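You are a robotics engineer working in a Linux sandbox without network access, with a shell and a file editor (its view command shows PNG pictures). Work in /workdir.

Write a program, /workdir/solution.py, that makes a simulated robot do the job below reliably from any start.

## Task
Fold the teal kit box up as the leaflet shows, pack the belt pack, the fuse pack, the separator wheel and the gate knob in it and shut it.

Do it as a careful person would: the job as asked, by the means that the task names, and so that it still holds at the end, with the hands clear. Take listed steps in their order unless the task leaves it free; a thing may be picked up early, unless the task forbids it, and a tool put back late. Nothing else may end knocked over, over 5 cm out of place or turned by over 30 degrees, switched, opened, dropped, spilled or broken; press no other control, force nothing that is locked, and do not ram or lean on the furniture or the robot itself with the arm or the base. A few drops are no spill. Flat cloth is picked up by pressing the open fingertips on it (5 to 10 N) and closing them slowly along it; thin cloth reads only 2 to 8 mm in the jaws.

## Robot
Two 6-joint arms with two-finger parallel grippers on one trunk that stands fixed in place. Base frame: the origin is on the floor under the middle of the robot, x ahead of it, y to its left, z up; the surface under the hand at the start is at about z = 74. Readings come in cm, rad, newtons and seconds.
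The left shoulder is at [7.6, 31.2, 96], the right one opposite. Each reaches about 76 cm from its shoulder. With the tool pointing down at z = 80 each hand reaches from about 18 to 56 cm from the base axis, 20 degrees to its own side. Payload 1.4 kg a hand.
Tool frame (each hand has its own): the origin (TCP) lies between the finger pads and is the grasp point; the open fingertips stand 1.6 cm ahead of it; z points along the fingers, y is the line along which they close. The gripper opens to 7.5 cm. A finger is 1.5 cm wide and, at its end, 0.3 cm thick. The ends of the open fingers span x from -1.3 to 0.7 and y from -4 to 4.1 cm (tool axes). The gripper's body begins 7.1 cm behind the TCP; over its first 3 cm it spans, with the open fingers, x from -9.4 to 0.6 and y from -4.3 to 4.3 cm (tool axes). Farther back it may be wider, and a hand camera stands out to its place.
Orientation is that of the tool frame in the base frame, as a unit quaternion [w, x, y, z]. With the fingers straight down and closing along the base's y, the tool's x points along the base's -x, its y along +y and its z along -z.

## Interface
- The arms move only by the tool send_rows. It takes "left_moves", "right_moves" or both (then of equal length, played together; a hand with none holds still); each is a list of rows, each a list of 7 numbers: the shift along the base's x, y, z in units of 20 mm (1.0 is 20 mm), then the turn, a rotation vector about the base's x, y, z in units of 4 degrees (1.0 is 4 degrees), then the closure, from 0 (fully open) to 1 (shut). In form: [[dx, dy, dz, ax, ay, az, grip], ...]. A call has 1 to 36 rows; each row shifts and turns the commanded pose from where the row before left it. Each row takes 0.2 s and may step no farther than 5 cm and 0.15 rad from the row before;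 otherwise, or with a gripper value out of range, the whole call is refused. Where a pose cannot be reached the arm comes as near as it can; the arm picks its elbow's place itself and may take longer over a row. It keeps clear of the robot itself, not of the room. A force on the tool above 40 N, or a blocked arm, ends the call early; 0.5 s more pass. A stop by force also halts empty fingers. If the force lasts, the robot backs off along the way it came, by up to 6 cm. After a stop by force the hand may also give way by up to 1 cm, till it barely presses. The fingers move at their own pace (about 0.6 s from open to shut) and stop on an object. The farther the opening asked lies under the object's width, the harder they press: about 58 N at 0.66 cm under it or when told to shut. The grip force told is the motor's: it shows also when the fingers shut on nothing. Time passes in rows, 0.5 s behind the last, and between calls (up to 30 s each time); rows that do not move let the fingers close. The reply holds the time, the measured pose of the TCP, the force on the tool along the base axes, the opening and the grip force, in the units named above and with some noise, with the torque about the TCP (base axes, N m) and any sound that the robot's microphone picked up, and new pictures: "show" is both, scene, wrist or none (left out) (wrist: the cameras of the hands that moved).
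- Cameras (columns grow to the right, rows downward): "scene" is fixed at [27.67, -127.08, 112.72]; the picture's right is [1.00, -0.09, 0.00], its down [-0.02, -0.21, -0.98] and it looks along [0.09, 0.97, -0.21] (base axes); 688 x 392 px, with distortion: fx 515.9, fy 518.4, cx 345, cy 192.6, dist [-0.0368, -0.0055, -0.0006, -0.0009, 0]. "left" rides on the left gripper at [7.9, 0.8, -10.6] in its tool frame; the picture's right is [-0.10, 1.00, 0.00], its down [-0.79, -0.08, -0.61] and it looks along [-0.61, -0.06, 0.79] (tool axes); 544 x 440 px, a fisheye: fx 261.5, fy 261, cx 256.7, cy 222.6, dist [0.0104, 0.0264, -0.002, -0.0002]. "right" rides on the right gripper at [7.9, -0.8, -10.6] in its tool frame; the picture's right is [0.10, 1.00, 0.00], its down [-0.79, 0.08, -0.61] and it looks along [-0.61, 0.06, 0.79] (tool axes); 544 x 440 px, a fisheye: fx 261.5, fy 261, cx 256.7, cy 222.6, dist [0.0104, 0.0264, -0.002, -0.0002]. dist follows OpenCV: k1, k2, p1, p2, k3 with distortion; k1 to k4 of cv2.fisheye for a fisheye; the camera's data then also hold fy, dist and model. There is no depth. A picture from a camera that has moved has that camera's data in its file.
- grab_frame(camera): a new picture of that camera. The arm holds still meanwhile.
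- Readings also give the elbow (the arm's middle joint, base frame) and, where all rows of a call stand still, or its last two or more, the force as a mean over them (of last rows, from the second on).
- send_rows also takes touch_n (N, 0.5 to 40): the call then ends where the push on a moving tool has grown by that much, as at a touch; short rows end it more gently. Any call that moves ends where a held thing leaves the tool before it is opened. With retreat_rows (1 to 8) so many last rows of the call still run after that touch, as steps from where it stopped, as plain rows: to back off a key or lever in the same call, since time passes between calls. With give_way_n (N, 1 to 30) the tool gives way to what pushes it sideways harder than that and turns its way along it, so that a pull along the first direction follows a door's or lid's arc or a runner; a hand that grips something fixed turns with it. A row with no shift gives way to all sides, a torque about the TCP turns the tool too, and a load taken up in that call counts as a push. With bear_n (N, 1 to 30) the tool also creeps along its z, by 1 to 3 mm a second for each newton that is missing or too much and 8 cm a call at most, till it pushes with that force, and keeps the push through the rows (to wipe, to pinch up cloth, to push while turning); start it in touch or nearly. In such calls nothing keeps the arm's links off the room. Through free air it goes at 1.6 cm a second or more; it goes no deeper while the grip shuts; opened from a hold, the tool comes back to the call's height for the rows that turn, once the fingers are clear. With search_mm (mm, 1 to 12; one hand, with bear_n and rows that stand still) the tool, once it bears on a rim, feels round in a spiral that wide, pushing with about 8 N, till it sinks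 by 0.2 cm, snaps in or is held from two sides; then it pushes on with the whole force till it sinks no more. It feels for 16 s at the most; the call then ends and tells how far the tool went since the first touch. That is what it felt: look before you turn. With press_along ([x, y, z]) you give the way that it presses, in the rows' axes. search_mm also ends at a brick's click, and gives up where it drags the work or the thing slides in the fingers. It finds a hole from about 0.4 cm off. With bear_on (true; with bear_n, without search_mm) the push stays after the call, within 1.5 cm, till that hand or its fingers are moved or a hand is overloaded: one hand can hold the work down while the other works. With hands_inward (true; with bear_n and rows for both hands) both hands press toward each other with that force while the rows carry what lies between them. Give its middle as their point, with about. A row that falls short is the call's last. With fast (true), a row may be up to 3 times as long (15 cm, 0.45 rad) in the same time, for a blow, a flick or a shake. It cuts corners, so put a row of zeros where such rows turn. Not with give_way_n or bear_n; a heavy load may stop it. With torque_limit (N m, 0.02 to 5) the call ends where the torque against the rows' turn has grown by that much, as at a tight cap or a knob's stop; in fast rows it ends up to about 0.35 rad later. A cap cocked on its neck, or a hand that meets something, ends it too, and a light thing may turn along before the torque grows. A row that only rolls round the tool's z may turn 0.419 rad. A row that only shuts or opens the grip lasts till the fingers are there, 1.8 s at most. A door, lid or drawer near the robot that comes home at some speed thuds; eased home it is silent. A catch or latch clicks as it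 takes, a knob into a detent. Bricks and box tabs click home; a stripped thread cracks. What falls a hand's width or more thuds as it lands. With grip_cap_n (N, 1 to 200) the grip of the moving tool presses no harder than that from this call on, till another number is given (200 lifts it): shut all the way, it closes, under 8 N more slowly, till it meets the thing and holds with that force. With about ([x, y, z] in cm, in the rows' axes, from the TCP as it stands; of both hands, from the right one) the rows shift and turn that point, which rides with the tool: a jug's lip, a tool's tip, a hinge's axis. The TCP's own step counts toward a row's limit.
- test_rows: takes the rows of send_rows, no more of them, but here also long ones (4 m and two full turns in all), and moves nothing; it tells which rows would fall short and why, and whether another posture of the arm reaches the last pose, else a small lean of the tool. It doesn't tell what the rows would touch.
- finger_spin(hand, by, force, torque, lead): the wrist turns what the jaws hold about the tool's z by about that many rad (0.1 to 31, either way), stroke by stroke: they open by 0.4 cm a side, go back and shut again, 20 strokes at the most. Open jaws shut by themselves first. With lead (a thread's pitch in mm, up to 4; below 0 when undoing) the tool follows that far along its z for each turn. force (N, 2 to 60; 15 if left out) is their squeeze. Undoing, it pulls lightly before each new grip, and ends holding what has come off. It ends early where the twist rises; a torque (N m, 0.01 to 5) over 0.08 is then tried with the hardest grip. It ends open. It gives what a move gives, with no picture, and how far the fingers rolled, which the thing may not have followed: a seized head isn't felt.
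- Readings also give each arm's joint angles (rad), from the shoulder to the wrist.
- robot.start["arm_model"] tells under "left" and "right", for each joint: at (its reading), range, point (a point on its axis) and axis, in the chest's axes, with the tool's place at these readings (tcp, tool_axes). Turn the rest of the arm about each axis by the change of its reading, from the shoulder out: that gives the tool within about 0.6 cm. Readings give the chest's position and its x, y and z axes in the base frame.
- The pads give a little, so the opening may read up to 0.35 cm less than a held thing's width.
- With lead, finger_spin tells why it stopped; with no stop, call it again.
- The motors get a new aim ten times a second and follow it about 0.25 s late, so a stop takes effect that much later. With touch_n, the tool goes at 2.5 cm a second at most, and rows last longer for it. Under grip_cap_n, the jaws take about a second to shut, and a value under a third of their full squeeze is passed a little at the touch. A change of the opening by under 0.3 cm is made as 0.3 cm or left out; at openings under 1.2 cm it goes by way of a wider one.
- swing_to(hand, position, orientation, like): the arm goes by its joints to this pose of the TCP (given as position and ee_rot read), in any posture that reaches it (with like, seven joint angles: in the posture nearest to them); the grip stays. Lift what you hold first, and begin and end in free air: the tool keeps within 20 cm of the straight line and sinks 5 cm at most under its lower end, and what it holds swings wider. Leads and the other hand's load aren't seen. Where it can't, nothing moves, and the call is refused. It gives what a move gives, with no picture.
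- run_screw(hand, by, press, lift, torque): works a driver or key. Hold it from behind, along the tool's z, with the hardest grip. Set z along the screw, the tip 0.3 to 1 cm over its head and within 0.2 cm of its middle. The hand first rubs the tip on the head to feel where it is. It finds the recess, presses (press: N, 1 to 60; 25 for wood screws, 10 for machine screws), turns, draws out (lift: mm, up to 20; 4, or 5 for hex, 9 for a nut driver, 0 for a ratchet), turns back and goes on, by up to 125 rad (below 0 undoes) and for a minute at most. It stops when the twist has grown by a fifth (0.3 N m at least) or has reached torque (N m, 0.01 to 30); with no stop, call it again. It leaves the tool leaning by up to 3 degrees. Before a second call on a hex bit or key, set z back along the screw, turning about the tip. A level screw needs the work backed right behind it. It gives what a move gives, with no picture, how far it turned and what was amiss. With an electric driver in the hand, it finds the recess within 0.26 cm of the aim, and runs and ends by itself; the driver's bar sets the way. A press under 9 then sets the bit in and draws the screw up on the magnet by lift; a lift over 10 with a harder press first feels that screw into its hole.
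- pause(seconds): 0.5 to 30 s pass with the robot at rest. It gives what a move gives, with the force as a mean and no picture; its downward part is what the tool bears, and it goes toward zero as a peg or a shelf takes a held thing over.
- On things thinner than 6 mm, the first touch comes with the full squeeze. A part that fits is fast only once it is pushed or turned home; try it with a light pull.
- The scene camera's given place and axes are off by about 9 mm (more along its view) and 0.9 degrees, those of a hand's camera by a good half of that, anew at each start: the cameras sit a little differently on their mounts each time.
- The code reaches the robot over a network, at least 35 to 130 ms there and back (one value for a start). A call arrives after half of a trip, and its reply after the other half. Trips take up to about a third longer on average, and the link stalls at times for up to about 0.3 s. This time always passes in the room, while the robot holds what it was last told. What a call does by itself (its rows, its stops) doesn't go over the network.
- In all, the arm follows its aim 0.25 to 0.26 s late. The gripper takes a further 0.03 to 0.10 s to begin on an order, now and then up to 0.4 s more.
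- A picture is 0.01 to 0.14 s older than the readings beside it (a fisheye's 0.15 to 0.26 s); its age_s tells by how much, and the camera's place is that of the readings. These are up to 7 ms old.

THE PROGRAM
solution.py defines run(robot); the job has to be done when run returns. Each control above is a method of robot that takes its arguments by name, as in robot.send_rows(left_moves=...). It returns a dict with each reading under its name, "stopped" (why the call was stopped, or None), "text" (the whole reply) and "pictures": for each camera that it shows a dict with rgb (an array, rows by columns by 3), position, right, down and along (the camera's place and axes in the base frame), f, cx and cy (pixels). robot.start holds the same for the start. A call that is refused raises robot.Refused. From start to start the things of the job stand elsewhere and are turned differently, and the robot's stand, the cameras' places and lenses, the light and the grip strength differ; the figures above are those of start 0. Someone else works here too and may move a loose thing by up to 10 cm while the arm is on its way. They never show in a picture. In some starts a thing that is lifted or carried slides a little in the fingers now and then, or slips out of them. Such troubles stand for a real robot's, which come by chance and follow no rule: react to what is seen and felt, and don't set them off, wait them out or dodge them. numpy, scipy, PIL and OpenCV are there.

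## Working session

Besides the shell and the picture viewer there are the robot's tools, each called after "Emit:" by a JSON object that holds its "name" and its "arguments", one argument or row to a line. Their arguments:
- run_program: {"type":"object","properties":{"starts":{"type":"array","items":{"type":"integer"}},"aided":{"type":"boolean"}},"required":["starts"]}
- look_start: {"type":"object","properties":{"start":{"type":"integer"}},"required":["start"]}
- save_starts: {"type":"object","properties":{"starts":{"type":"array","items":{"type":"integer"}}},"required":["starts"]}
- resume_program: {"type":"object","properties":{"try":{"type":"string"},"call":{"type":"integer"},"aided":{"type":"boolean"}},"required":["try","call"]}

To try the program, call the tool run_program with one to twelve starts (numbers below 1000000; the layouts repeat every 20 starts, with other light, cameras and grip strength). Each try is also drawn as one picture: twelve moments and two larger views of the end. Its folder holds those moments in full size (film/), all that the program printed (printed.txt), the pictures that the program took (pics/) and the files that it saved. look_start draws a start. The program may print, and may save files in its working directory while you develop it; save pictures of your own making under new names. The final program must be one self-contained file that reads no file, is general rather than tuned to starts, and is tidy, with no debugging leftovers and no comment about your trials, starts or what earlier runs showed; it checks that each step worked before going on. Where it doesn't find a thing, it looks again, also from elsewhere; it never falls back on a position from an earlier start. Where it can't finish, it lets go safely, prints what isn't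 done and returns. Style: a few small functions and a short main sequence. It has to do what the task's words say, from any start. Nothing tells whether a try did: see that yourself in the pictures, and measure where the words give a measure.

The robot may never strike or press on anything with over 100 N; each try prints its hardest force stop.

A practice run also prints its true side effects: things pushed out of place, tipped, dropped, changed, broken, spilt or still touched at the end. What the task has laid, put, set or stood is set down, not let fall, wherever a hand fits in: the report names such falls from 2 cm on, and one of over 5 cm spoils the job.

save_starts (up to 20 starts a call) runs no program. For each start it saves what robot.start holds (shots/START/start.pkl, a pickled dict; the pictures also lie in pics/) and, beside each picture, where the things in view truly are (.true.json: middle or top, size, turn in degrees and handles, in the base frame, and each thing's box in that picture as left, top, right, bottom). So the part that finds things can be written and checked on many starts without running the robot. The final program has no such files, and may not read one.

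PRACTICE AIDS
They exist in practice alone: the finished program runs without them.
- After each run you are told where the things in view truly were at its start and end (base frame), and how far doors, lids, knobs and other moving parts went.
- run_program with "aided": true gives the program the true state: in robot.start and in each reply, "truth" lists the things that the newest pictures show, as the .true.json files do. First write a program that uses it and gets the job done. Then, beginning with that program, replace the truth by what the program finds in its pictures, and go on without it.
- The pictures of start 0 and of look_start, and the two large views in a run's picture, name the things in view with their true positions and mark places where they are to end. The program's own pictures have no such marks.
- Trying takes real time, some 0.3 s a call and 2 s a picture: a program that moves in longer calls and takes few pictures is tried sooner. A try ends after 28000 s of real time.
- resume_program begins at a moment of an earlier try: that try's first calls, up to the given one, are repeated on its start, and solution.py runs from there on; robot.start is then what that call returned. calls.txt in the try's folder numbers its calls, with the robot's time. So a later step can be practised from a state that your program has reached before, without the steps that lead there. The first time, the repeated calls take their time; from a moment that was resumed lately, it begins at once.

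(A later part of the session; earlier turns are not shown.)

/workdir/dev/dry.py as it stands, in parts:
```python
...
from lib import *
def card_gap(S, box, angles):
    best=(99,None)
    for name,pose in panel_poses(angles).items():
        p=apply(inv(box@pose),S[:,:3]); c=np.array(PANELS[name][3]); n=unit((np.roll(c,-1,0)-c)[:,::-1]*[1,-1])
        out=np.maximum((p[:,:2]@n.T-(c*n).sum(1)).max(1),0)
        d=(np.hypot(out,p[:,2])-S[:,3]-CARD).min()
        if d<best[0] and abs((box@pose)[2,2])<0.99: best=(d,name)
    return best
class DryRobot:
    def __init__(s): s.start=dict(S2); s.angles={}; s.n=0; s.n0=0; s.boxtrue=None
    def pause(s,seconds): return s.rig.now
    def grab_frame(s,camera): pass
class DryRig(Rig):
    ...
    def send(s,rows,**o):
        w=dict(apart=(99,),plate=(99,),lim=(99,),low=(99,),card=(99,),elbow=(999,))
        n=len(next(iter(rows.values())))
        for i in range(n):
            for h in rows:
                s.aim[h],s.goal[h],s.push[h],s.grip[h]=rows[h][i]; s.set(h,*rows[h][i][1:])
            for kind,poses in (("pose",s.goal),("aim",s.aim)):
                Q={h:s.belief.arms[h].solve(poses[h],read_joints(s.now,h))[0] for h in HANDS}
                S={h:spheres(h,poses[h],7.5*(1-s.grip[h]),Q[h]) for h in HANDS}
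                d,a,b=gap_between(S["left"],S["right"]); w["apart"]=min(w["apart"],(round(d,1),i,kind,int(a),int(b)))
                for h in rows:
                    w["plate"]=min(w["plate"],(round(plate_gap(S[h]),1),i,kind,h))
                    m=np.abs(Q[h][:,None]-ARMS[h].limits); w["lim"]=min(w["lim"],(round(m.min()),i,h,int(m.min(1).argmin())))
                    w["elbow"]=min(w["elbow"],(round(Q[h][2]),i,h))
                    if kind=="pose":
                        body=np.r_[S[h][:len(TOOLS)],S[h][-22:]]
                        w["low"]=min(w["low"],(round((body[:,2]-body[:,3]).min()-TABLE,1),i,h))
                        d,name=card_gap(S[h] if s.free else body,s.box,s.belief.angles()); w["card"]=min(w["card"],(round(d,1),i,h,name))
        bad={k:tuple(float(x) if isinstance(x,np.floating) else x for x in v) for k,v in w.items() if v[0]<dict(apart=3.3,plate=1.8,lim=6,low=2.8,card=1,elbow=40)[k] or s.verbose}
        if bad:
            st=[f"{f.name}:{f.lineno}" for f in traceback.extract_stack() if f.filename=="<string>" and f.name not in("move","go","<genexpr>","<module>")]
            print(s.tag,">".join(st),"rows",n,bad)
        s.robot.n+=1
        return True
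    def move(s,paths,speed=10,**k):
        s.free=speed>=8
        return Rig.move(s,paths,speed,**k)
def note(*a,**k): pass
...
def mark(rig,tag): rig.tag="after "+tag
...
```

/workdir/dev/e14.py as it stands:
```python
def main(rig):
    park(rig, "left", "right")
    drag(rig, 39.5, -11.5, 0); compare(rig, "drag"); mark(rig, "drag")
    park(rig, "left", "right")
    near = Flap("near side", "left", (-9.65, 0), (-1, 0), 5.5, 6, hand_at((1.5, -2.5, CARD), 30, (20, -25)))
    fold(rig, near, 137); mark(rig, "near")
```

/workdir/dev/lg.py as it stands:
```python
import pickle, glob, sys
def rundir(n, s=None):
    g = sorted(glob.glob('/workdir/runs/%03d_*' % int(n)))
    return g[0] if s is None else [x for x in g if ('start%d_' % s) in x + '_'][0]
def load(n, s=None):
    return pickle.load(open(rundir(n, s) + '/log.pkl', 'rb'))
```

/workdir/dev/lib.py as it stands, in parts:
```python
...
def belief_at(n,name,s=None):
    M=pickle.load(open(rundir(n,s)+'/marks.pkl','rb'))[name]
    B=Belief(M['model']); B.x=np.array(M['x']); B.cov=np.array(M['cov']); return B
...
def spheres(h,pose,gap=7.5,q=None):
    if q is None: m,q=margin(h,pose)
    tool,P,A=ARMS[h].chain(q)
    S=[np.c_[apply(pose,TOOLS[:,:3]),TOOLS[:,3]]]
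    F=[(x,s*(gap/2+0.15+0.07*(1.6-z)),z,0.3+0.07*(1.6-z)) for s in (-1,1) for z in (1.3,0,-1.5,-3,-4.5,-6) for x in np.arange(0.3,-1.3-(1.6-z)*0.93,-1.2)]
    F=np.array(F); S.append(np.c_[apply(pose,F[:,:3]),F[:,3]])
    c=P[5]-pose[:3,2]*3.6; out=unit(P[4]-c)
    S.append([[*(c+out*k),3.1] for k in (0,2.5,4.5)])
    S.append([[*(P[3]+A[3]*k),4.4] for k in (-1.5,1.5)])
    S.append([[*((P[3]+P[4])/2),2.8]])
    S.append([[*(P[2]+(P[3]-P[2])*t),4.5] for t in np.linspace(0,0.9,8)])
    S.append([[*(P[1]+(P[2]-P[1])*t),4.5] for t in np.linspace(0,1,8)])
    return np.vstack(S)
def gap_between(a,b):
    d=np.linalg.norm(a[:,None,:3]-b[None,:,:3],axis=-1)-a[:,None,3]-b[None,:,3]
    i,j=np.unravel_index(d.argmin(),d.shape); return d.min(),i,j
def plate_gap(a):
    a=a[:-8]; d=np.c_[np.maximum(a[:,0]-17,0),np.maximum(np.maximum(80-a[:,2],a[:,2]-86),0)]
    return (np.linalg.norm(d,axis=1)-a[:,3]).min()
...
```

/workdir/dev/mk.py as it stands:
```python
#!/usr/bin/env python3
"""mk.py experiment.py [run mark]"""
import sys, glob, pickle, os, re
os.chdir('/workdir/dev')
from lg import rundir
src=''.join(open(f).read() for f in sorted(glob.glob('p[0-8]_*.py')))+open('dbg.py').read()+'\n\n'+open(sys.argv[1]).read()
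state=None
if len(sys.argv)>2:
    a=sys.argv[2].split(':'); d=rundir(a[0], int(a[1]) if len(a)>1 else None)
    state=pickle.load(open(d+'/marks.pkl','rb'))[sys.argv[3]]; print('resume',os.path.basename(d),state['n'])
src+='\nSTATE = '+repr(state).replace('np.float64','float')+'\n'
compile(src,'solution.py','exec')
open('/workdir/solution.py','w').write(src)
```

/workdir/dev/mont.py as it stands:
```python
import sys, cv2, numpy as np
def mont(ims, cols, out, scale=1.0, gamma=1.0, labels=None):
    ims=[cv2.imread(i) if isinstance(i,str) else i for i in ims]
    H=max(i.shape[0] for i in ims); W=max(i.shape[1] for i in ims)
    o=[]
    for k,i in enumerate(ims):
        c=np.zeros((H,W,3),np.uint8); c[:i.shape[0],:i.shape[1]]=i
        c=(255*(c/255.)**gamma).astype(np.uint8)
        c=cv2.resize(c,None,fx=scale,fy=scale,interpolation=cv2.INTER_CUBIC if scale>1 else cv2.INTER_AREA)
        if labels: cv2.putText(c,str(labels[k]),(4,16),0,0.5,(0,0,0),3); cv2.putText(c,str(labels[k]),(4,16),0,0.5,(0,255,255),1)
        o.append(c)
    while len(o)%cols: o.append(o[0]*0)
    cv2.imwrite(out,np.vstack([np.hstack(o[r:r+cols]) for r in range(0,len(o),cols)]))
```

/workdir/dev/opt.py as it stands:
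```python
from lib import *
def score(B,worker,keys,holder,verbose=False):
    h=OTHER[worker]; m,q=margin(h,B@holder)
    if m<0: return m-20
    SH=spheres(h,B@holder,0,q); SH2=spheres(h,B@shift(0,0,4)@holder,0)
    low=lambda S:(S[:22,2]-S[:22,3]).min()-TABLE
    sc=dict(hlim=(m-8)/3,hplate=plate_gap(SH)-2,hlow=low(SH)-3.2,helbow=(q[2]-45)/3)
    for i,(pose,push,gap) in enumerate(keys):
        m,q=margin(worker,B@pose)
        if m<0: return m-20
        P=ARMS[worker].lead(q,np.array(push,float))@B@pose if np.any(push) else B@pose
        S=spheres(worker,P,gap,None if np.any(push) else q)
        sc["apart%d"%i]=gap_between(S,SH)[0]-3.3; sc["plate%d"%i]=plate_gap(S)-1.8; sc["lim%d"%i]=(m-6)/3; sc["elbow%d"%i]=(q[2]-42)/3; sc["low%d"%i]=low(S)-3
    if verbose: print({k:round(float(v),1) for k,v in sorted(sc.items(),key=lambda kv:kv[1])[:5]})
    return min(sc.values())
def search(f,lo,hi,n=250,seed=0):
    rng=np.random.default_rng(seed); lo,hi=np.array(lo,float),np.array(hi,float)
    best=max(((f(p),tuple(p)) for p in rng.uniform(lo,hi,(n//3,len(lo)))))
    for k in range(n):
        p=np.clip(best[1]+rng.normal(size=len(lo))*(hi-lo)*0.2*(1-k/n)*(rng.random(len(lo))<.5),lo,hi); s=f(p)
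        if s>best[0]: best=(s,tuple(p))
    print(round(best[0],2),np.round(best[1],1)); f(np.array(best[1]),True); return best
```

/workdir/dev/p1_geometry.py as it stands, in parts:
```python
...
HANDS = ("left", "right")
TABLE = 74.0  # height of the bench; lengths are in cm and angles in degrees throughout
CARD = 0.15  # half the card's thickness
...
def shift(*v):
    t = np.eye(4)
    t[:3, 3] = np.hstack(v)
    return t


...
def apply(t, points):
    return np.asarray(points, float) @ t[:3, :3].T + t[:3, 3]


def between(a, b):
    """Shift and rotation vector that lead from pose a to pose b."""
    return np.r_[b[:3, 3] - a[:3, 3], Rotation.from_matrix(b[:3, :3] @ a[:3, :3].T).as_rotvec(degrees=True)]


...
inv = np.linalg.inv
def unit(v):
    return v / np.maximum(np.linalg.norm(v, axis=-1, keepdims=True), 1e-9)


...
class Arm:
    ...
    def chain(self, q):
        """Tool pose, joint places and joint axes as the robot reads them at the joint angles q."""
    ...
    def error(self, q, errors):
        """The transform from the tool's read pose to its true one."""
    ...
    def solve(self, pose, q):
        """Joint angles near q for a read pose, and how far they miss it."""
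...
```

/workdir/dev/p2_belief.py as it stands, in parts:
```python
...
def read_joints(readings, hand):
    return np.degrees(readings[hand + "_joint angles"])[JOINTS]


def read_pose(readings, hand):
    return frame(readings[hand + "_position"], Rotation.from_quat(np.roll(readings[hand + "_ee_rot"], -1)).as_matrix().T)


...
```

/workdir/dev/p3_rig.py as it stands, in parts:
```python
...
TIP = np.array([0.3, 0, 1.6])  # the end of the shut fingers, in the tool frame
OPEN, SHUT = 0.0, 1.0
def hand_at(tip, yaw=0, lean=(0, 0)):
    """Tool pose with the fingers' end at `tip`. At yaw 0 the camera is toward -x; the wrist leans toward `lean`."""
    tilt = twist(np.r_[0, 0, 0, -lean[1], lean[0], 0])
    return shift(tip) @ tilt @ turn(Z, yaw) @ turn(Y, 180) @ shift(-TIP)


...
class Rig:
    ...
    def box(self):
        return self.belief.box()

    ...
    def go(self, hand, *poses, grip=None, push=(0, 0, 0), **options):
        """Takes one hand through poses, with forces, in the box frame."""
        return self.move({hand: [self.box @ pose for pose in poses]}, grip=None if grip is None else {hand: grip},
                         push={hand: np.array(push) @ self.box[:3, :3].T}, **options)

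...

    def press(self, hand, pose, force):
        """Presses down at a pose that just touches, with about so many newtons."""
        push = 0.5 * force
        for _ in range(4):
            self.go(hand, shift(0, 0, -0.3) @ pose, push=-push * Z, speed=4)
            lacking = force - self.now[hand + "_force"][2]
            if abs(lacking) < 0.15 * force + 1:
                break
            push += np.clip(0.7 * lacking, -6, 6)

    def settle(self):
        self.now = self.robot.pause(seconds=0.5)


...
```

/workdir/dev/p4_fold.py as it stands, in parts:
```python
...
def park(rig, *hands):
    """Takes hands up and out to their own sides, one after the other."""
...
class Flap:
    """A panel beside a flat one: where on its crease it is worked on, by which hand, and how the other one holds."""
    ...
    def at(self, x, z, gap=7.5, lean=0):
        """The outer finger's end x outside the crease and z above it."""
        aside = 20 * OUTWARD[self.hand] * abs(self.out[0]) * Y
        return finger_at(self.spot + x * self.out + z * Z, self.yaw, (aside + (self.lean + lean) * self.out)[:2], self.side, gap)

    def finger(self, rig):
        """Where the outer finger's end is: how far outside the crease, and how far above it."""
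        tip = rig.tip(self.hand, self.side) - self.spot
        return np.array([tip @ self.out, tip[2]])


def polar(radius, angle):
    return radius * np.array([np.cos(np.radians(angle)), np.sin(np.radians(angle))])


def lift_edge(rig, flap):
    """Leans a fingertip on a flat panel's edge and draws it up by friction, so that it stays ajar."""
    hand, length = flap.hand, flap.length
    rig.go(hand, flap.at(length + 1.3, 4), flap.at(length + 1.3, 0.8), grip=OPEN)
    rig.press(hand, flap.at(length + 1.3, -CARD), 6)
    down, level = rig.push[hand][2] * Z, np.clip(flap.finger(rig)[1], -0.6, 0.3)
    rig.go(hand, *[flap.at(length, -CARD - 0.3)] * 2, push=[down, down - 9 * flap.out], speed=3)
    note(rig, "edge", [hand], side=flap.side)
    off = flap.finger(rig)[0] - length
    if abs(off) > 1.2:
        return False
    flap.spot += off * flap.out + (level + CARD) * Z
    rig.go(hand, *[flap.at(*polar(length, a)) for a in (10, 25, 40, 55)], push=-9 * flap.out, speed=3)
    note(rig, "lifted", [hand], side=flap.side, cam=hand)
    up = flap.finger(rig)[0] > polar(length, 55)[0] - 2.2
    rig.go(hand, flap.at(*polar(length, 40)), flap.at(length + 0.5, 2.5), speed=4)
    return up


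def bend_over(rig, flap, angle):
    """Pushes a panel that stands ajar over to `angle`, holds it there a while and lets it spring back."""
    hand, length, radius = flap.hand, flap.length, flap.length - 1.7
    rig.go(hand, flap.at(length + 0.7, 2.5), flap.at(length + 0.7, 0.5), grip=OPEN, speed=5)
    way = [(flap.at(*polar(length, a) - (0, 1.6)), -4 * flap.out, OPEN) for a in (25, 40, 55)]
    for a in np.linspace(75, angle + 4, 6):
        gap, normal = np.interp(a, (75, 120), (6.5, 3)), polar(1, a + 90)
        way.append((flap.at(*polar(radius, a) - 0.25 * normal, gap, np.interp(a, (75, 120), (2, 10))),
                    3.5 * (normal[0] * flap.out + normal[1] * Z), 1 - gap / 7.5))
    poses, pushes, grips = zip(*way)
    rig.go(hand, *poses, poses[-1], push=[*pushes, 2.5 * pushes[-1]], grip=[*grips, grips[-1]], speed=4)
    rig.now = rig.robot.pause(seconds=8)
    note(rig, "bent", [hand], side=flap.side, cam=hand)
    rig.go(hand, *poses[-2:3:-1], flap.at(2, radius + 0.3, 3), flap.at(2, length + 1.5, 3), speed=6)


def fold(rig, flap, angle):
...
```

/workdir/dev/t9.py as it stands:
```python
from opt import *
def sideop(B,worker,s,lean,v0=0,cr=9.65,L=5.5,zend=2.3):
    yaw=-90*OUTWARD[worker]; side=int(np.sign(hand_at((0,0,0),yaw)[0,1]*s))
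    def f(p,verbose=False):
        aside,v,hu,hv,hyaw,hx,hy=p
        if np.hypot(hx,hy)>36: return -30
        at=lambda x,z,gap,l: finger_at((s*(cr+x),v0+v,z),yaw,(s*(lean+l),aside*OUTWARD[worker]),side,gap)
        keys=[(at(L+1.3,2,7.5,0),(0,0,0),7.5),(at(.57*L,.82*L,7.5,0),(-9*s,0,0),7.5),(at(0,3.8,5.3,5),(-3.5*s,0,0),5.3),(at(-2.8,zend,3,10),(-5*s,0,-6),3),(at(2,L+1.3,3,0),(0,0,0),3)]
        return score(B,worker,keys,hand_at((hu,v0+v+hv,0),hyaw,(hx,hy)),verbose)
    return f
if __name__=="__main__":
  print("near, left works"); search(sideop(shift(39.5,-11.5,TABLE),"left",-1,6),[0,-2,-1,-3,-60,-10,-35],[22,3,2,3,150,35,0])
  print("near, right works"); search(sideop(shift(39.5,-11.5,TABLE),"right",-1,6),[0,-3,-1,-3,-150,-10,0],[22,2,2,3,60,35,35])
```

```bash
cd /workdir/dev; cat > e15.py <<'E'
def main(rig):
    import re
    rng = np.random.default_rng(1); out = []
    rig.belief.x[:44] = 0
    R = rig.robot._r
    rig.goal = dict(rig.aim)
    statics = [("right", (41, -12, 79), 90, (22, -20)), ("right", (40, -10, 79), 20, (5, -30)), ("right", (50, -12, 79), 90, (10, -20)), ("right", (27, -12, 79), 90, (-6, -20)),
               ("right", (36, -18, 79), 0, (0, -15)), ("right", (36, 8, 79), 90, (-25, -15)), ("right", (38, -5, 79), -40, (0, -25)), ("right", (38, -15, 79), 140, (0, 0))]
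    for hand, tip, yaw, lean in statics:
        rig.move({"left": [hand_at((30, 35, 86), -40, (0, 10))]}, speed=15)
        rig.move({hand: [hand_at(np.add(tip, (0, -3, 5)), yaw, lean), hand_at(tip, yaw, lean)]}, speed=15, grip={hand: SHUT})
        rig.settle()
        for k in range(22):
            t = np.add(tip, (rng.uniform(-18, 18), rng.uniform(-6, 4), rng.uniform(-3, 5))); t[0] = np.clip(t[0], 24, 50)
            y, l = rng.choice([-90, -90, -45, 0, 40, -130]), (rng.uniform(-25, 25), rng.uniform(0, 30))
            way = [hand_at(t + (0, d, 0), y, l) for d in np.linspace(28, 0, 35)]
            rows = [[*(between(a, b) / [2, 2, 2, 4, 4, 4]).tolist(), 0.0] for a, b in zip([rig.aim["left"]] + way, way)]
            try:
                r = R.test_rows(left_moves=rows)
            except Exception as e:
                print(e); continue
            out.append(dict(way=way, text=r["text"], q={h: read_joints(rig.now, h) for h in HANDS}, aim=dict(rig.aim)))
            if len(out) < 4: print(r["text"][:700])
    pickle.dump(out, open("probe.pkl", "wb"))
E
./mk.py e15.py 18 survey
```

```text
resume 018_start7 16
```

Emit:
{"name": "resume_program", "arguments": {
  "try": "018_start7",
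  "call": 16
}}

```text
start 7: the program ran to its end; ended at 77 s after 200 calls; force stops 0; side effects: none; picture: runs/028_start7/film.png
truly, at the start (base frame, cm): teal kit box middle [33.8, -2.8, 74.1], turned 13.0 degrees; belt pack middle [61.7, 39.8, 74.9], turned -46.0 degrees; teal kit box inside top [33.7, -2.6, 74.3], turned 13.0 degrees; fuse pack middle [41.7, 32.3, 74.8], turned -117.0 degrees; separator wheel middle [29.7, -37.4, 74.9], turned 55.0 degrees; gate knob middle [45.6, -39.8, 75.0], turned 88.0 degrees; teal kit box back wall middle [31.3, 7.9, 74.1], turned to -0.0 degrees (shut 90.0, open 0.0); teal kit box lid middle [29.0, 18.0, 74.1], turned to 0.0 degrees (shut 90.0, open 0.0); teal kit box front wall middle [36.2, -13.4, 74.1], turned to -0.0 degrees (shut 90.0, open 0.0); teal kit box wall top middle [36.9, -16.4, 74.1], turned to -0.0 degrees (shut 90.0, open 0.0); teal kit box left front ear middle [24.1, -16.0, 74.1], turned to -0.0 degrees (shut 90.0, open 0.0); teal kit box right lid wing middle [39.9, 20.9, 74.1], turned to 0.0 degrees (shut 90.0, open 0.0); teal kit box inner wall middle [37.6, -19.4, 74.1], turned to -0.0 degrees (shut 90.0, open 0.0); teal kit box right back ear middle [43.4, 10.5, 74.1], turned to 0.0 degrees (shut 90.0, open 0.0); teal kit box left lid wing middle [17.9, 15.8, 74.1], turned to 0.0 degrees (shut 90.0, open 0.0); teal kit box left side middle [21.7, -5.6, 74.1], turned to 0.0 degrees (shut 90.0, open 0.0)
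truly, at the end (base frame, cm): teal kit box middle [33.8, -2.8, 74.1], turned 13.0 degrees; belt pack middle [61.7, 39.8, 74.9], turned -46.0 degrees; teal kit box inside top [33.7, -2.6, 74.3], turned 13.0 degrees; fuse pack middle [41.7, 32.3, 74.8], turned -117.0 degrees; separator wheel middle [29.7, -37.4, 74.9], turned 55.0 degrees; gate knob middle [45.6, -39.8, 75.0], turned 88.0 degrees; teal kit box wall top middle [36.9, -16.4, 74.1], turned to -0.0 degrees (shut 90.0, open 0.0); teal kit box front wall middle [36.2, -13.4, 74.1], turned to -0.0 degrees (shut 90.0, open 0.0); teal kit box inner wall middle [37.6, -19.4, 74.1], turned to -0.0 degrees (shut 90.0, open 0.0); teal kit box right front ear middle [48.3, -10.5, 74.1], turned to -0.0 degrees (shut 90.0, open 0.0); teal kit box left front ear middle [24.1, -16.0, 74.1], turned to -0.0 degrees (shut 90.0, open 0.0); teal kit box lid flap middle [26.7, 27.7, 74.1], turned to 0.0 degrees (shut 90.0, open 0.0); teal kit box right side middle [45.9, 0.0, 74.1], turned to 0.0 degrees (shut 90.0, open 0.0); teal kit box left side middle [21.7, -5.6, 74.1], turned to 0.0 degrees (shut 90.0, open 0.0); teal kit box lid middle [29.0, 18.0, 74.1], turned to 0.0 degrees (shut 90.0, open 0.0); teal kit box right lid wing middle [39.9, 20.9, 74.1], turned to 0.0 degrees (shut 90.0, open 0.0)
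truly, parts that move: teal kit box back wall turns from 90 (shut) to 0 (open) degrees: -0 at the start, -0 to -0 on the way, -0 at the end; teal kit box lid turns from 90 (shut) to 0 (open) degrees: 0 at the start, 0 to 0 on the way, 0 at the end; teal kit box front wall turns from 90 (shut) to 0 (open) degrees: -0 at the start, -0 to -0 on the way, -0 at the end; teal kit box wall top turns from 90 (shut) to 0 (open) degrees: -0 at the start, -0 to -0 on the way, -0 at the end; teal kit box left front ear turns from 90 (shut) to 0 (open) degrees: -0 at the start, -0 to -0 on the way, -0 at the end; teal kit box right lid wing turns from 90 (shut) to 0 (open) degrees: 0 at the start, 0 to 0 on the way, 0 at the end; teal kit box inner wall turns from 90 (shut) to 0 (open) degrees: -0 at the start, -0 to -0 on the way, -0 at the end; teal kit box right back ear turns from 90 (shut) to 0 (open) degrees: 0 at the start, 0 to 0 on the way, 0 at the end
every row is in reach
left hand would fall short: row 28, 29, 30, 31, 32, 33, 34, 35 (row 28: the arm would meet the other arm; short by 1.0 cm and 0.0 rad; no clear posture reaches the last pose from here; it does with the tool turned by [0.0, -0.244, 0.105] rad about the base axes)
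left hand would fall short: row 15, 16, 17, 18, 19, 20, 21, 22, 23, 24, 25, 26, 27, 28, 29, 30, 31, 32, 33, 34, 35 (row 15: the arm would meet the other arm; short by 1.0 cm and 0.0 rad; no clear posture reaches the last pose from here)
```

```bash
cd /workdir/dev; cat > t10.py <<'E'
from lib import *
import re, collections
P=pickle.load(open(rundir(28)+'/probe.pkl','rb'))
M=pickle.load(open(rundir(18)+'/marks.pkl','rb'))['survey']['model']
A={h:Arm(M,h) for h in HANDS}; ARMS.update(A)
data=[]; kinds=collections.Counter()
for p in P:
    m=re.search(r"\(row (\d+): ([^;]*); short by ([\d.]+) cm",p["text"])
    kinds[m and m.group(2)]+=1
    q=p["q"]["left"]; last=35 if not m else int(m.group(1))-1
    qs=[]
    for w in p["way"][:last]:
        q,miss=A["left"].solve(w,q); qs.append(q)
    if not qs or last<2: continue
    if m and "other arm" in m.group(2):
        k=min(last,35)-1; f=np.clip(1-float(m.group(3))/0.82,0,1)
        w=shift(0,-0.82*f,0)@p["way"][k-1]; data.append((1,w,A["left"].solve(w,qs[-1])[0],p["aim"]["right"],p["q"]["right"]))
    else:
        data.append((0,p["way"][last-2],qs[-2],p["aim"]["right"],p["q"]["right"]))
        if m and "body" in m.group(2): print("body",round(plate_gap(spheres("left",p["way"][last-1],7.5,qs[-1])),1), end="; ")
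print(kinds); pickle.dump(data,open('probe.pkl','wb'))
def part(i): return "body" if i<19 else "cam" if i<22 else "fing" if i<80 else "j5" if i<83 else "j4" if i<86 else "fore" if i<94 else "upper"
R=collections.defaultdict(list)
for hit,w,q,wr,qr in data:
    d,a,b=gap_between(spheres("left",w,7.5,q),spheres("right",wr,0,qr))
    if hit: R[part(a),part(b)].append(round(float(d),1))
    elif d<3: print("free at",round(d,1),part(a),part(b),end="; ")
print()
for k,v in R.items(): print(k,sorted(v))
E
python3 t10.py
```

```text
Counter({'the arm would meet the other arm': 76, None: 47, 'joint 4 at its end (1 is at the shoulder)': 25, "the arm can't take that pose from this posture": 19, "the arm would meet the robot's body": 5, 'joint 6 at its end (1 is at the shoulder)': 4})
free at -1.2 body fing; free at -1.4 j4 fore; free at -2.3 j4 fore; free at -0.4 body body; free at -0.9 body cam; free at -1.0 cam body; free at 2.9 fing cam; free at -1.5 fing body; free at -0.9 fing cam; free at 1.0 fing cam; free at -1.6 cam body; free at -3.2 fing cam; free at 2.9 fing fing; free at -1.7 body cam; free at -1.1 fing body; free at 0.9 j4 fore; free at -1.2 j4 fore; free at -0.4 body body; free at -1.2 body fing; free at -2.0 body body; free at 1.6 cam body; free at 0.4 body body; free at -1.0 body cam; free at -2.6 fing cam; free at -0.4 body cam; free at -0.6 fing body; free at 1.7 body body; free at -2.5 fing cam; free at -1.3 fing body; free at -2.5 body body; free at 2.0 cam cam; free at -1.1 fing body; free at -2.7 cam body; free at 1.7 fing body; free at 1.5 cam body; free at 2.6 cam body; free at -1.8 body body; free at 0.5 cam body; free at -1.5 body cam; free at -2.9 cam body; free at -2.0 fing cam; free at -1.6 cam body; free at 1.3 cam body; free at -0.3 body cam; free at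 0.7 cam body; free at -3.7 cam cam; free at 1.1 body body; 
('body', 'body') [-3.0, -3.0, -2.7, -2.4, -2.4, -2.0, -1.9, -1.8, -1.6, -1.5, -1.5, -0.6, -0.1, 0.5, 0.6, 0.7, 1.0, 1.6, 1.6, 1.8, 2.3, 2.4, 2.4, 3.0]
('body', 'fing') [-0.9]
('fing', 'body') [-2.4, -1.8, -1.7, -1.5, -1.3, -1.2, -1.1, -0.4, -0.3, -0.3, -0.2, -0.1, 0.2, 0.3, 0.4, 0.4, 0.5, 0.9, 0.9, 1.1, 1.2, 1.4, 1.4]
('j4', 'fore') [1.9, 2.9]
('j5', 'body') [2.2, 2.7, 3.3]
('j5', 'fore') [0.7]
('fing', 'fing') [-1.3, -1.2, -0.8, -0.2, 0.3, 0.7]
('cam', 'body') [-2.4, 1.6]
('cam', 'cam') [-1.3]
('body', 'cam') [-2.8, -2.5, 0.5]
('fore', 'j5') [2.9, 3.8]
('body', 'j5') [1.1, 1.9, 2.5]
('j5', 'cam') [1.7]
('fing', 'cam') [-2.0]
('j5', 'j5') [3.7]
('j4', 'j5') [2.8]
('j5', 'j4') [2.9]
```

```bash
cd /workdir/dev; cat > t11.py <<'E'
from lib import *
from scipy.optimize import least_squares
M=pickle.load(open(rundir(18)+'/marks.pkl','rb'))['survey']['model']
A={h:Arm(M,h) for h in HANDS}
data=pickle.load(open('probe.pkl','rb'))
def pts(h,w,q,p):
    tool,P,ax=A[h].chain(q); t=np.linspace(0,1,9)[:,None]
    seg=lambda a,b,r:np.c_[a+(b-a)*t,np.full(9,r)]
    c=P[5]-w[:3,2]*3.6; out=unit(P[4]-c)
    return np.vstack([seg(P[1],P[2],p[0]),seg(P[2]+(P[3]-P[2])*p[12],P[3],p[1]),seg(P[3],P[4]+out*p[2],p[3]),seg(c,c+out*p[4],p[5]),
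        seg(apply(w,(p[6],0,-15)),apply(w,(p[7],0,p[8])),p[9]),seg(apply(w,(0,0,-6)),apply(w,(0,0,p[10])),p[11])])
def res(p,show=False):
    r=[]
    for hit,w,q,wr,qr in data:
        d,a,b=gap_between(pts("left",w,q,p),pts("right",wr,qr,p))
        r.append(d if hit else min(d,0))
        if show and hit: print((int(a//9),int(b//9),round(float(d),1)),end=" ")
    return np.r_[r,0.02*(p-p0)]
p0=np.array([5,5.5,0,5,4,4.5,-4,-4,-8,5,0,2,0.])
s=least_squares(res,p0,loss='soft_l1',diff_step=1e-2,x_scale=np.r_[np.ones(12),.1]); print(s.x,np.abs(s.fun).mean(),np.sort(np.abs(s.fun))[-10:]); res(s.x,True)
E
time python3 t11.py
```

```text
[  5.     4.12   5.03   2.63   3.18   3.29   9.31 -12.53  -6.89   0.75   0.19   1.04   0.09] 0.29518704506285787 [1.17 1.3  1.41 1.41 1.41 1.53 1.72 1.84 2.01 2.88]
(4, 4, -0.2) (2, 1, 0.7) (2, 3, 0.3) (2, 1, 0.4) (2, 1, 1.2) (4, 4, 0.0) (2, 1, 2.0) (4, 4, -0.1) (4, 3, -0.1) (2, 4, -1.1) (2, 1, -0.0) (4, 4, 0.0) (2, 4, 0.0) (2, 1, 0.1) (2, 1, 0.2) (4, 2, 1.8) (2, 1, 0.7) (4, 5, -0.1) (2, 1, -0.9) (2, 3, -0.5) (2, 1, 0.0) (2, 2, 1.4) (2, 4, -0.3) (2, 3, -0.1) (2, 1, -2.9) (4, 3, 0.8) (4, 3, -0.6) (2, 2, -0.3) (2, 2, -0.6) (2, 2, -0.6) (3, 2, 0.6) (2, 2, -0.9) (2, 2, -0.6) (4, 4, 0.2) (2, 2, -0.9) (4, 4, -0.6) (2, 2, -0.3) (2, 2, -0.7) (2, 2, -0.1) (4, 4, 0.4) (4, 3, 0.8) (3, 2, -1.7) (2, 3, 0.6) (2, 2, 1.2) (3, 4, 0.0) (5, 5, 0.2) (2, 3, 0.9) (2, 2, 1.0) (4, 3, -0.1) (4, 3, 0.9) (2, 2, -0.2) (1, 2, 1.4) (2, 2, -0.2) (1, 2, 0.1) (2, 2, -0.4) (4, 4, 1.5) (4, 4, -0.2) (4, 3, -0.4) (2, 4, -0.4) (2, 3, -0.7) (2, 4, 0.4) (5, 5, -0.1) (2, 2, -0.2) (2, 2, -0.5) (3, 2, 0.3) (2, 2, 1.0) (2, 1, -0.3) (2, 2, 0.0) (3, 2, 1.1) (2, 2, 1.3) (3, 2, 0.5) (3, 2, -0.3) (2, 2, 0.9) (2, 2, -0.5) (2, 1, 0.4) (3, 2, -0.6) 
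real	0m28.000s
user	0m28.133s
sys	0m0.040s
```

```bash
cd /workdir/dev; python3 - <<'E'
s=open('lib.py').read()
a=s.index("    S.append([[*(c+out*k)"); b=s.index("    S.append([[*(P[1]+")
s=s[:a]+'''    S.append([[*(c+out*k),3.3] for k in (0,3.5,7)])
    S.append([[*P[3],3.6],[*(P[3]+out*4),3.2]])
    S.append([[*((P[3]+c)/2+out*5.5),3.2]])
    S.append([[*(P[2]+(P[3]-P[2])*t),4.3] for t in np.linspace(0,0.9,8)])
'''+s[b:]
open('lib.py','w').write(s)
s=open('opt.py').read()
s=s.replace("def score(B,worker,keys,holder,verbose=False):","def score(B,worker,keys,holder,verbose=False,angles={}):")
s=s.replace("helbow=(q[2]-45)/3)","helbow=(q[2]-45)/3,hcard=card_gap(SH,B,angles)[0]-1.2)")
s=s.replace("gap_between(S,SH)[0]-3.3","gap_between(S,SH)[0]-2.5")
open('opt.py','w').write(s)
s=open('dry.py').read()
a=s.index("def card_gap"); b=s.index("class DryRobot")
open('lib.py','a').write(s[a:b]); open('dry.py','w').write((s[:a]+s[b:]).replace("apart=3.3","apart=2.5"))
s=open('t9.py').read().replace("(hx,hy)),verbose)","(hx,hy)),verbose,angles)").replace("zend=2.3)","zend=2.3,angles={'far side':80})")
open('t9.py','w').write(s)
E
python3 t10.py | tail -18; python3 t9.py;  ./dry.py e14.py 25 far
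```

```text
('body', 'body') [-3.0, -3.0, -2.7, -2.4, -2.4, -2.0, -1.9, -1.8, -1.6, -1.5, -0.6, -0.1, 0.5, 1.6]
('body', 'fing') [-0.9]
('fing', 'body') [-2.4, -1.8, -1.7, -1.5, -1.3, -1.2, -1.1, -0.4, -0.3, -0.3, -0.2, -0.1, 0.2, 0.3, 0.4, 0.9, 1.2, 1.4, 1.4]
('j4', 'fore') [-0.3, 0.1]
('j5', 'body') [-1.6, 0.4, 1.0, 1.4, 1.8]
('j5', 'fore') [-1.8]
('j5', 'j5') [-0.5, -0.4, 0.2, 0.2, 0.3, 0.3, 0.3, 0.6, 0.6, 0.7, 0.8, 1.0, 1.0, 1.7]
('fing', 'fing') [-1.3, -1.2, -0.8, -0.2, 0.3, 0.7]
('cam', 'body') [-2.4, 1.6]
('cam', 'cam') [-1.3]
('body', 'cam') [-2.8, -2.5]
('fore', 'j4') [1.3]
('fore', 'j5') [0.8]
('j5', 'cam') [-0.5, -0.5]
('fing', 'cam') [-2.0]
('j4', 'j5') [1.8]
('body', 'j5') [-0.4, 0.6]
('j5', 'j4') [1.7]
near, left works
0.44 [ 22.   -1.8   1.1  -3.   37.7   6.9 -35. ]
{'apart1': 0.4, 'hcard': 0.4, 'apart4': 1.4, 'apart2': 1.5, 'apart3': 1.6}
near, right works
0.01 [ 22.    1.4   2.    3.  -36.2   5.9  35. ]
{'apart1': 0.0, 'hcard': 0.0, 'apart2': 1.8, 'plate0': 1.9, 'apart3': 2.1}
start main:2>park:567 rows 20 {'apart': (0.7, 2, 'aim', 85, 88)}
   drag [ 39.5 -11.5   0. ]
after drag main:6>fold:647>hold:578 rows 4 {'card': (-0.5, 3, 'right', 'far side')}
after drag main:6>fold:647>hold:579>press:523 rows 6 {'card': (-0.6, 5, 'right', 'far side')}
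after drag main:6>fold:645>enter:573 rows 17 {'apart': (2.0, 16, 'aim', 82, 100)}
 13 held       r [ 1.5 -2.5 -0.1] off [ 0. -0.  0.] tilt [-0. -0.] F [ 0.  0. 20.]
 16 edge       l [-15.2   0.   -0.4] off [-0.  0.  0.] tilt [-0. -0.] F [-18.   0.   6.]
after drag main:6>fold:649>lift_edge:618 rows 13 {'apart': (1.1, 12, 'aim', 82, 88)}
 17 lifted     l [-12.8   0.    4.2] off [ 0. -0.  0.] tilt [-0. -0.] F [-18.   0.   0.] |  None
after drag main:6>fold:649>lift_edge:621 rows 9 {'apart': (1.4, 0, 'aim', 82, 88)}
after drag main:6>fold:650>bend_over:635 rows 21 {'apart': (1.7, 10, 'aim', 82, 88)}
 20 bent       l [-6.9  0.   2.3] off [0. 0. 0.] tilt [-0.  0.] F [-11.   0.  14.] |  None
after drag main:6>fold:650>bend_over:638 rows 14 {'apart': (1.6, 13, 'aim', 82, 87)}
 21 near side  t 0 box [ 39.5 -11.5   0. ] true None | nesi 0/79~10 fasi 0/83~0
after drag main:6>fold:655>park:567 rows 18 {'apart': (1.6, 0, 'aim', 82, 87)}
after drag main:6>fold:655>park:567 rows 14 {'card': (-0.5, 0, 'right', 'far side')}
calls 23
```

```bash
cd /workdir/dev; cat > t12.py <<'E'
from t9 import *
for dv in (4,6):
  print("near, left works",dv); search(sideop(shift(39.5,-11.5,TABLE),"left",-1,6),[0,-1,-1,-dv,-60,-10,-30],[24,4,2,3,150,35,0])
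  print("far, right works",dv); search(sideop(shift(36,-11.5,TABLE),"right",1,9,angles={}),[0,-4,-2,0,-150,-35,0],[24,1,1,dv,60,35,30])
E
python3 t12.py
```

```text
near, left works 4
0.68 [ 23.7  -0.8   0.6  -4.   45.3  10.9 -30. ]
{'hcard': 0.7, 'apart1': 0.7, 'apart4': 1.7, 'apart3': 1.8, 'apart2': 1.8}
far, right works 4
2.17 [  24.    -1.2   -1.7    4.  -136.2  -17.8   28.1]
{'apart1': 2.2, 'hlow': 2.2, 'hplate': 2.7, 'apart3': 3.2, 'apart2': 3.6}
near, left works 6
1.55 [ 23.9   0.6   1.6  -6.   57.9   8.9 -29.8]
{'hcard': 1.6, 'apart1': 1.6, 'plate0': 1.9, 'hlow': 2.1, 'apart2': 2.5}
far, right works 6
2.57 [  17.7    0.    -1.6    6.  -131.8  -19.7   22.5]
{'hlow': 2.6, 'apart1': 2.6, 'hplate': 2.7, 'apart3': 3.5, 'apart2': 3.9}
```

```bash
cd /workdir/dev; sed -i 's/aside = 20 \* OUTWARD\[self.hand\]/aside = 22 * OUTWARD[self.hand]/' p4_fold.py; cat > e14.py <<'E'
def main(rig):
    park(rig, "left", "right")
    near = Flap("near side", "left", (-9.65, 0.5), (-1, 0), 5.5, 6, hand_at((1.5, -5.5, CARD), 60, (10, -28)))
    fold(rig, near, 137); mark(rig, "near")
E
./dry.py e14.py 27 drag; ./mk.py e14.py 27 drag
```

```text
  6 held       r [ 1.5 -5.5 -0.1] off [-0. -0.  0.] tilt [-0.  0.] F [ 0.  0. 20.]
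  9 edge       l [-15.2   0.5  -0.4] off [-0.  0.  0.] tilt [-0.  0.] F [-18.  -0.   6.]
 10 lifted     l [-12.8   0.5   4.2] off [-0. -0.  0.] tilt [-0.  0.] F [-18.  -0.   0.] |  None
 13 bent       l [-6.9  0.5  2.3] off [-0. -0.  0.] tilt [-0. -0.] F [-11.   0.  14.] |  None
 14 near side  t 0 box [ 40.45 -11.89   0.77] true None | nesi 0/79~10 fasi 0/86~0
calls 16
resume 027_start7 68
```

Emit:
{"name": "resume_program", "arguments": {
  "try": "027_start7",
  "call": 68,
  "aided": true
}}

```text
start 7: the program ran to its end; ended at 136 s after 14 calls; force stops 0; side effects: none; picture: runs/029_start7/film.png
truly, at the start (base frame, cm): teal kit box middle [33.8, -2.8, 74.1], turned 13.0 degrees; belt pack middle [61.7, 39.8, 74.9], turned -46.0 degrees; teal kit box inside top [33.7, -2.6, 74.3], turned 13.0 degrees; fuse pack middle [41.7, 32.3, 74.8], turned -117.0 degrees; separator wheel middle [29.7, -37.4, 74.9], turned 55.0 degrees; gate knob middle [45.6, -39.8, 75.0], turned 88.0 degrees; teal kit box back wall middle [31.3, 7.9, 74.1], turned to -0.0 degrees (shut 90.0, open 0.0); teal kit box lid middle [29.0, 18.0, 74.1], turned to 0.0 degrees (shut 90.0, open 0.0); teal kit box front wall middle [36.2, -13.4, 74.1], turned to -0.0 degrees (shut 90.0, open 0.0); teal kit box wall top middle [36.9, -16.4, 74.1], turned to -0.0 degrees (shut 90.0, open 0.0); teal kit box left front ear middle [24.1, -16.0, 74.1], turned to -0.0 degrees (shut 90.0, open 0.0); teal kit box right lid wing middle [39.9, 20.9, 74.1], turned to 0.0 degrees (shut 90.0, open 0.0); teal kit box inner wall middle [37.6, -19.4, 74.1], turned to -0.0 degrees (shut 90.0, open 0.0); teal kit box right back ear middle [43.4, 10.5, 74.1], turned to 0.0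 degrees (shut 90.0, open 0.0); teal kit box left lid wing middle [17.9, 15.8, 74.1], turned to 0.0 degrees (shut 90.0, open 0.0); teal kit box left side middle [21.7, -5.6, 74.1], turned to 0.0 degrees (shut 90.0, open 0.0)
truly, at the end (base frame, cm): teal kit box middle [39.8, -11.9, 74.1], turned 1.0 degrees; belt pack middle [61.7, 39.8, 74.9], turned -46.0 degrees; teal kit box inside top [39.8, -11.7, 74.3], turned 1.0 degrees; fuse pack middle [41.7, 32.3, 74.8], turned -117.0 degrees; separator wheel middle [29.7, -37.4, 74.9], turned 55.0 degrees; gate knob middle [45.6, -39.8, 75.0], turned 88.0 degrees; teal kit box left front ear middle [27.6, -22.8, 74.2], turned to 0.1 degrees (shut 90.0, open 0.0); teal kit box wall top middle [40.0, -25.9, 74.2], turned to 0.0 degrees (shut 90.0, open 0.0); teal kit box front wall middle [40.0, -22.8, 74.2], turned to 0.0 degrees (shut 90.0, open 0.0); teal kit box inner wall middle [40.0, -28.9, 74.2], turned to 0.0 degrees (shut 90.0, open 0.0); teal kit box lid flap middle [39.3, 19.4, 74.2], turned to 0.1 degrees (shut 90.0, open 0.0); teal kit box left side middle [27.4, -12.1, 74.2], turned to 0.0 degrees (shut 90.0, open 0.0); teal kit box right front ear middle [50.1, -22.5, 76.9], turned to -1.1 degrees (shut 90.0, open 0.0); teal kit box left lid wing middle [28.2, 9.6, 74.2], turned to 0.8 degrees (shut 90.0, open 0.0); teal kit box lid middle [39.5, 9.4, 74.1], turned to 0.0 degrees (shut 90.0, open 0.0); teal kit box right side middle [49.9, -11.7, 76.9], turned to 81.5 degrees (shut 90.0, open 0.0)
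truly, parts that move: teal kit box back wall turns from 90 (shut) to 0 (open) degrees: -0 at the start, -0 to 0.1 on the way, 0 at the end; teal kit box lid turns from 90 (shut) to 0 (open) degrees: 0 at the start, 0 to 0 on the way, 0 at the end; teal kit box front wall turns from 90 (shut) to 0 (open) degrees: -0 at the start, -0 to -0 on the way, 0 at the end; teal kit box wall top turns from 90 (shut) to 0 (open) degrees: -0 at the start, -0 to -0 on the way, 0 at the end; teal kit box left front ear turns from 90 (shut) to 0 (open) degrees: -0 at the start, -0 to 0.1 on the way, 0.1 at the end; teal kit box right lid wing turns from 90 (shut) to 0 (open) degrees: 0 at the start, 0 to 0.3 on the way, 0.3 at the end; teal kit box inner wall turns from 90 (shut) to 0 (open) degrees: -0 at the start, -0 to -0 on the way, 0 at the end; teal kit box right back ear turns from 90 (shut) to 0 (open) degrees: 0 at the start, -1.1 to 0 on the way, -1.1 at the end
 74 held       r [ 1.7 -5.6  0.1] off [ 0.2 -0.1  0.3] tilt [-0. -0.] F [ 2. -1. 19.]
 79 edge       l [-10.7  -1.2   0.8] off [ 4.5 -1.7  1.3] tilt [ -3. -10.] F [ 0. -0.  0.]
 80 near side  t 127 box [ 40.79 -12.3    1.68] true ([39.8, -11.9, 74.1], 1.0, 0) | nesi 0/92~2 fasi 82/86~0 fafrea -1/0~0 fabaea -1/0~0
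MARK near 82
```

```bash
cd /workdir/dev; cat > show.py <<'E'
from lib import *
import sys
# show.py run prev mark hand side first last
n,prev,name,h,side,a,b=sys.argv[1:8]
B=belief_at(prev,name); n0=pickle.load(open(rundir(prev)+'/marks.pkl','rb'))[name]['n']
for i,(name,kw,r) in enumerate(load(n)):
    if int(a)<=i+n0<=int(b) and h+"_position" in r:
        T=inv(B.box())@B.error(h,read_joints(r,h))@read_pose(r,h)
        print(i+n0,name,len(kw.get(h+"_moves",[])),"tip",apply(T,TIP+int(side)*(r[h+"_grip_width"]/2+.15)*Y),"lean",np.degrees(-T[:2,2]).round(1),"F",r[h+"_force"],"w",r[h+"_grip_width"])
E
python3 show.py 29 27 drag left -1 75 80;  python3 show.py 27 27 drag left -1 75 80 | head -0; grep -n "" ../runs/029_start7/calls.txt | sed -n 74,82p | cut -c1-200
```

```text
75 send_rows 4 tip [-16.66   0.89   0.84] lean [-5.  20.9] F [0.1, -0.1, 2.0] w 7.49
76 send_rows 3 tip [-16.75   1.09  -0.24] lean [-4.9 20.5] F [-2.0, 6.2, 15.3] w 7.49
77 send_rows 3 tip [-16.72   0.98  -0.1 ] lean [-5.  20.6] F [0.8, 3.2, 8.5] w 7.49
78 send_rows 1 tip [-16.69   0.96  -0.05] lean [-5.1 20.9] F [1.6, -1.0, 6.4] w 7.49
79 send_rows 7 tip [-10.69  -1.18   0.83] lean [-15.9  24.1] F [0.1, 0.0, 0.3] w 7.49
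74:74 120.0 s send_rows
75:75 121.4 s send_rows
76:76 122.6 s send_rows
77:77 123.8 s send_rows
78:78 124.6 s send_rows
79:79 126.6 s send_rows
80:80 126.7 s grab_frame
81:81 132.4 s send_rows
82:82 135.8 s send_rowsException ignored on flushing sys.stdout:
BrokenPipeError: [Errno 32] Broken pipe
```

```bash
cd /workdir/dev; python3 - <<'E'
s=open('p3_rig.py').read()
a=s.index('    def press('); b=s.index('    def settle(')
s=s[:a]+'''    def press(self, hand, pose, force):
        """Presses down at a pose that just touches, with at least so many newtons."""
        push = 0.4 * force
        for _ in range(4):
            self.go(hand, shift(0, 0, -0.2) @ pose, push=-push * Z, speed=4)
            lacking = force - self.now[hand + "_force"][2]
            if lacking < 1:
                break
            push += min(0.7 * lacking + 1, 6)

'''+s[b:]
open('p3_rig.py','w').write(s)
s=open('p4_fold.py').read()
a=s.index('    rig.go(hand, flap.at(length + 1.3, 4)'); b=s.index('    note(rig, "lifted"')
s=s[:a]+'''    rig.go(hand, flap.at(length + 1.3, 0.8), grip=OPEN)
    rig.press(hand, flap.at(length + 1.3, -CARD), 11)
    note(rig, "down", [hand], side=flap.side)
    down, pressed = rig.push[hand][2] * Z, flap.at(length, -CARD - 0.2)
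    flap.spot[2] = np.clip(flap.finger(rig)[1] + 0.35, -0.4, 0.5)
    rig.go(hand, pressed, flap.at(*polar(length, 9)), push=[down - 9 * flap.out, -9 * flap.out], speed=1.5)
    note(rig, "edge", [hand], side=flap.side)
    off = flap.finger(rig)[0] - length
    if abs(off) > 1.5:
        return False
    flap.spot += off * flap.out
    rig.go(hand, *[flap.at(*polar(length, a)) for a in (22, 35, 48)], push=-9 * flap.out, speed=3)
'''+s[b:]
s=s.replace('''polar(length, 55)[0] - 2.2
    rig.go(hand, flap.at(*polar(length, 40)), flap.at(length + 0.5, 2.5), speed=4)''','''polar(length, 48)[0] - 2.2
    rig.go(hand, flap.at(*polar(length, 35)), flap.at(length + 0.7, 2.2), speed=4)''').replace("flap.at(length + 0.7, 2.5), flap.at(length + 0.7, 0.5)","flap.at(length + 0.7, 2.2), flap.at(length + 0.7, 0.4)")
open('p4_fold.py','w').write(s)
E
./dry.py e14.py 27 drag; ./mk.py e14.py 27 drag
```

```text
  7 held       r [ 1.5 -5.5 -0. ] off [0. 0. 0.] tilt [0. 0.] F [ 0.  0. 24.]
 10 down       l [-16.4   0.5  -0.4] off [ 0.  0. -0.] tilt [-0.  0.] F [ 0.  0. 14.]
 11 edge       l [-15.1   0.5   0.9] off [ 0. -0.  0.] tilt [-0.  0.] F [-18.  -0.   0.]
 12 lifted     l [-13.3   0.5   4.1] off [ 0. -0.  0.] tilt [-0.  0.] F [-18.  -0.   0.] |  None
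 15 bent       l [-6.8  0.5  2.6] off [0. 0. 0.] tilt [-0. -0.] F [-11.   0.  14.] |  None
 16 near side  t 0 box [ 40.45 -11.89   0.77] true None | nesi 0/79~10 fasi 0/86~0
calls 18
resume 027_start7 68
```

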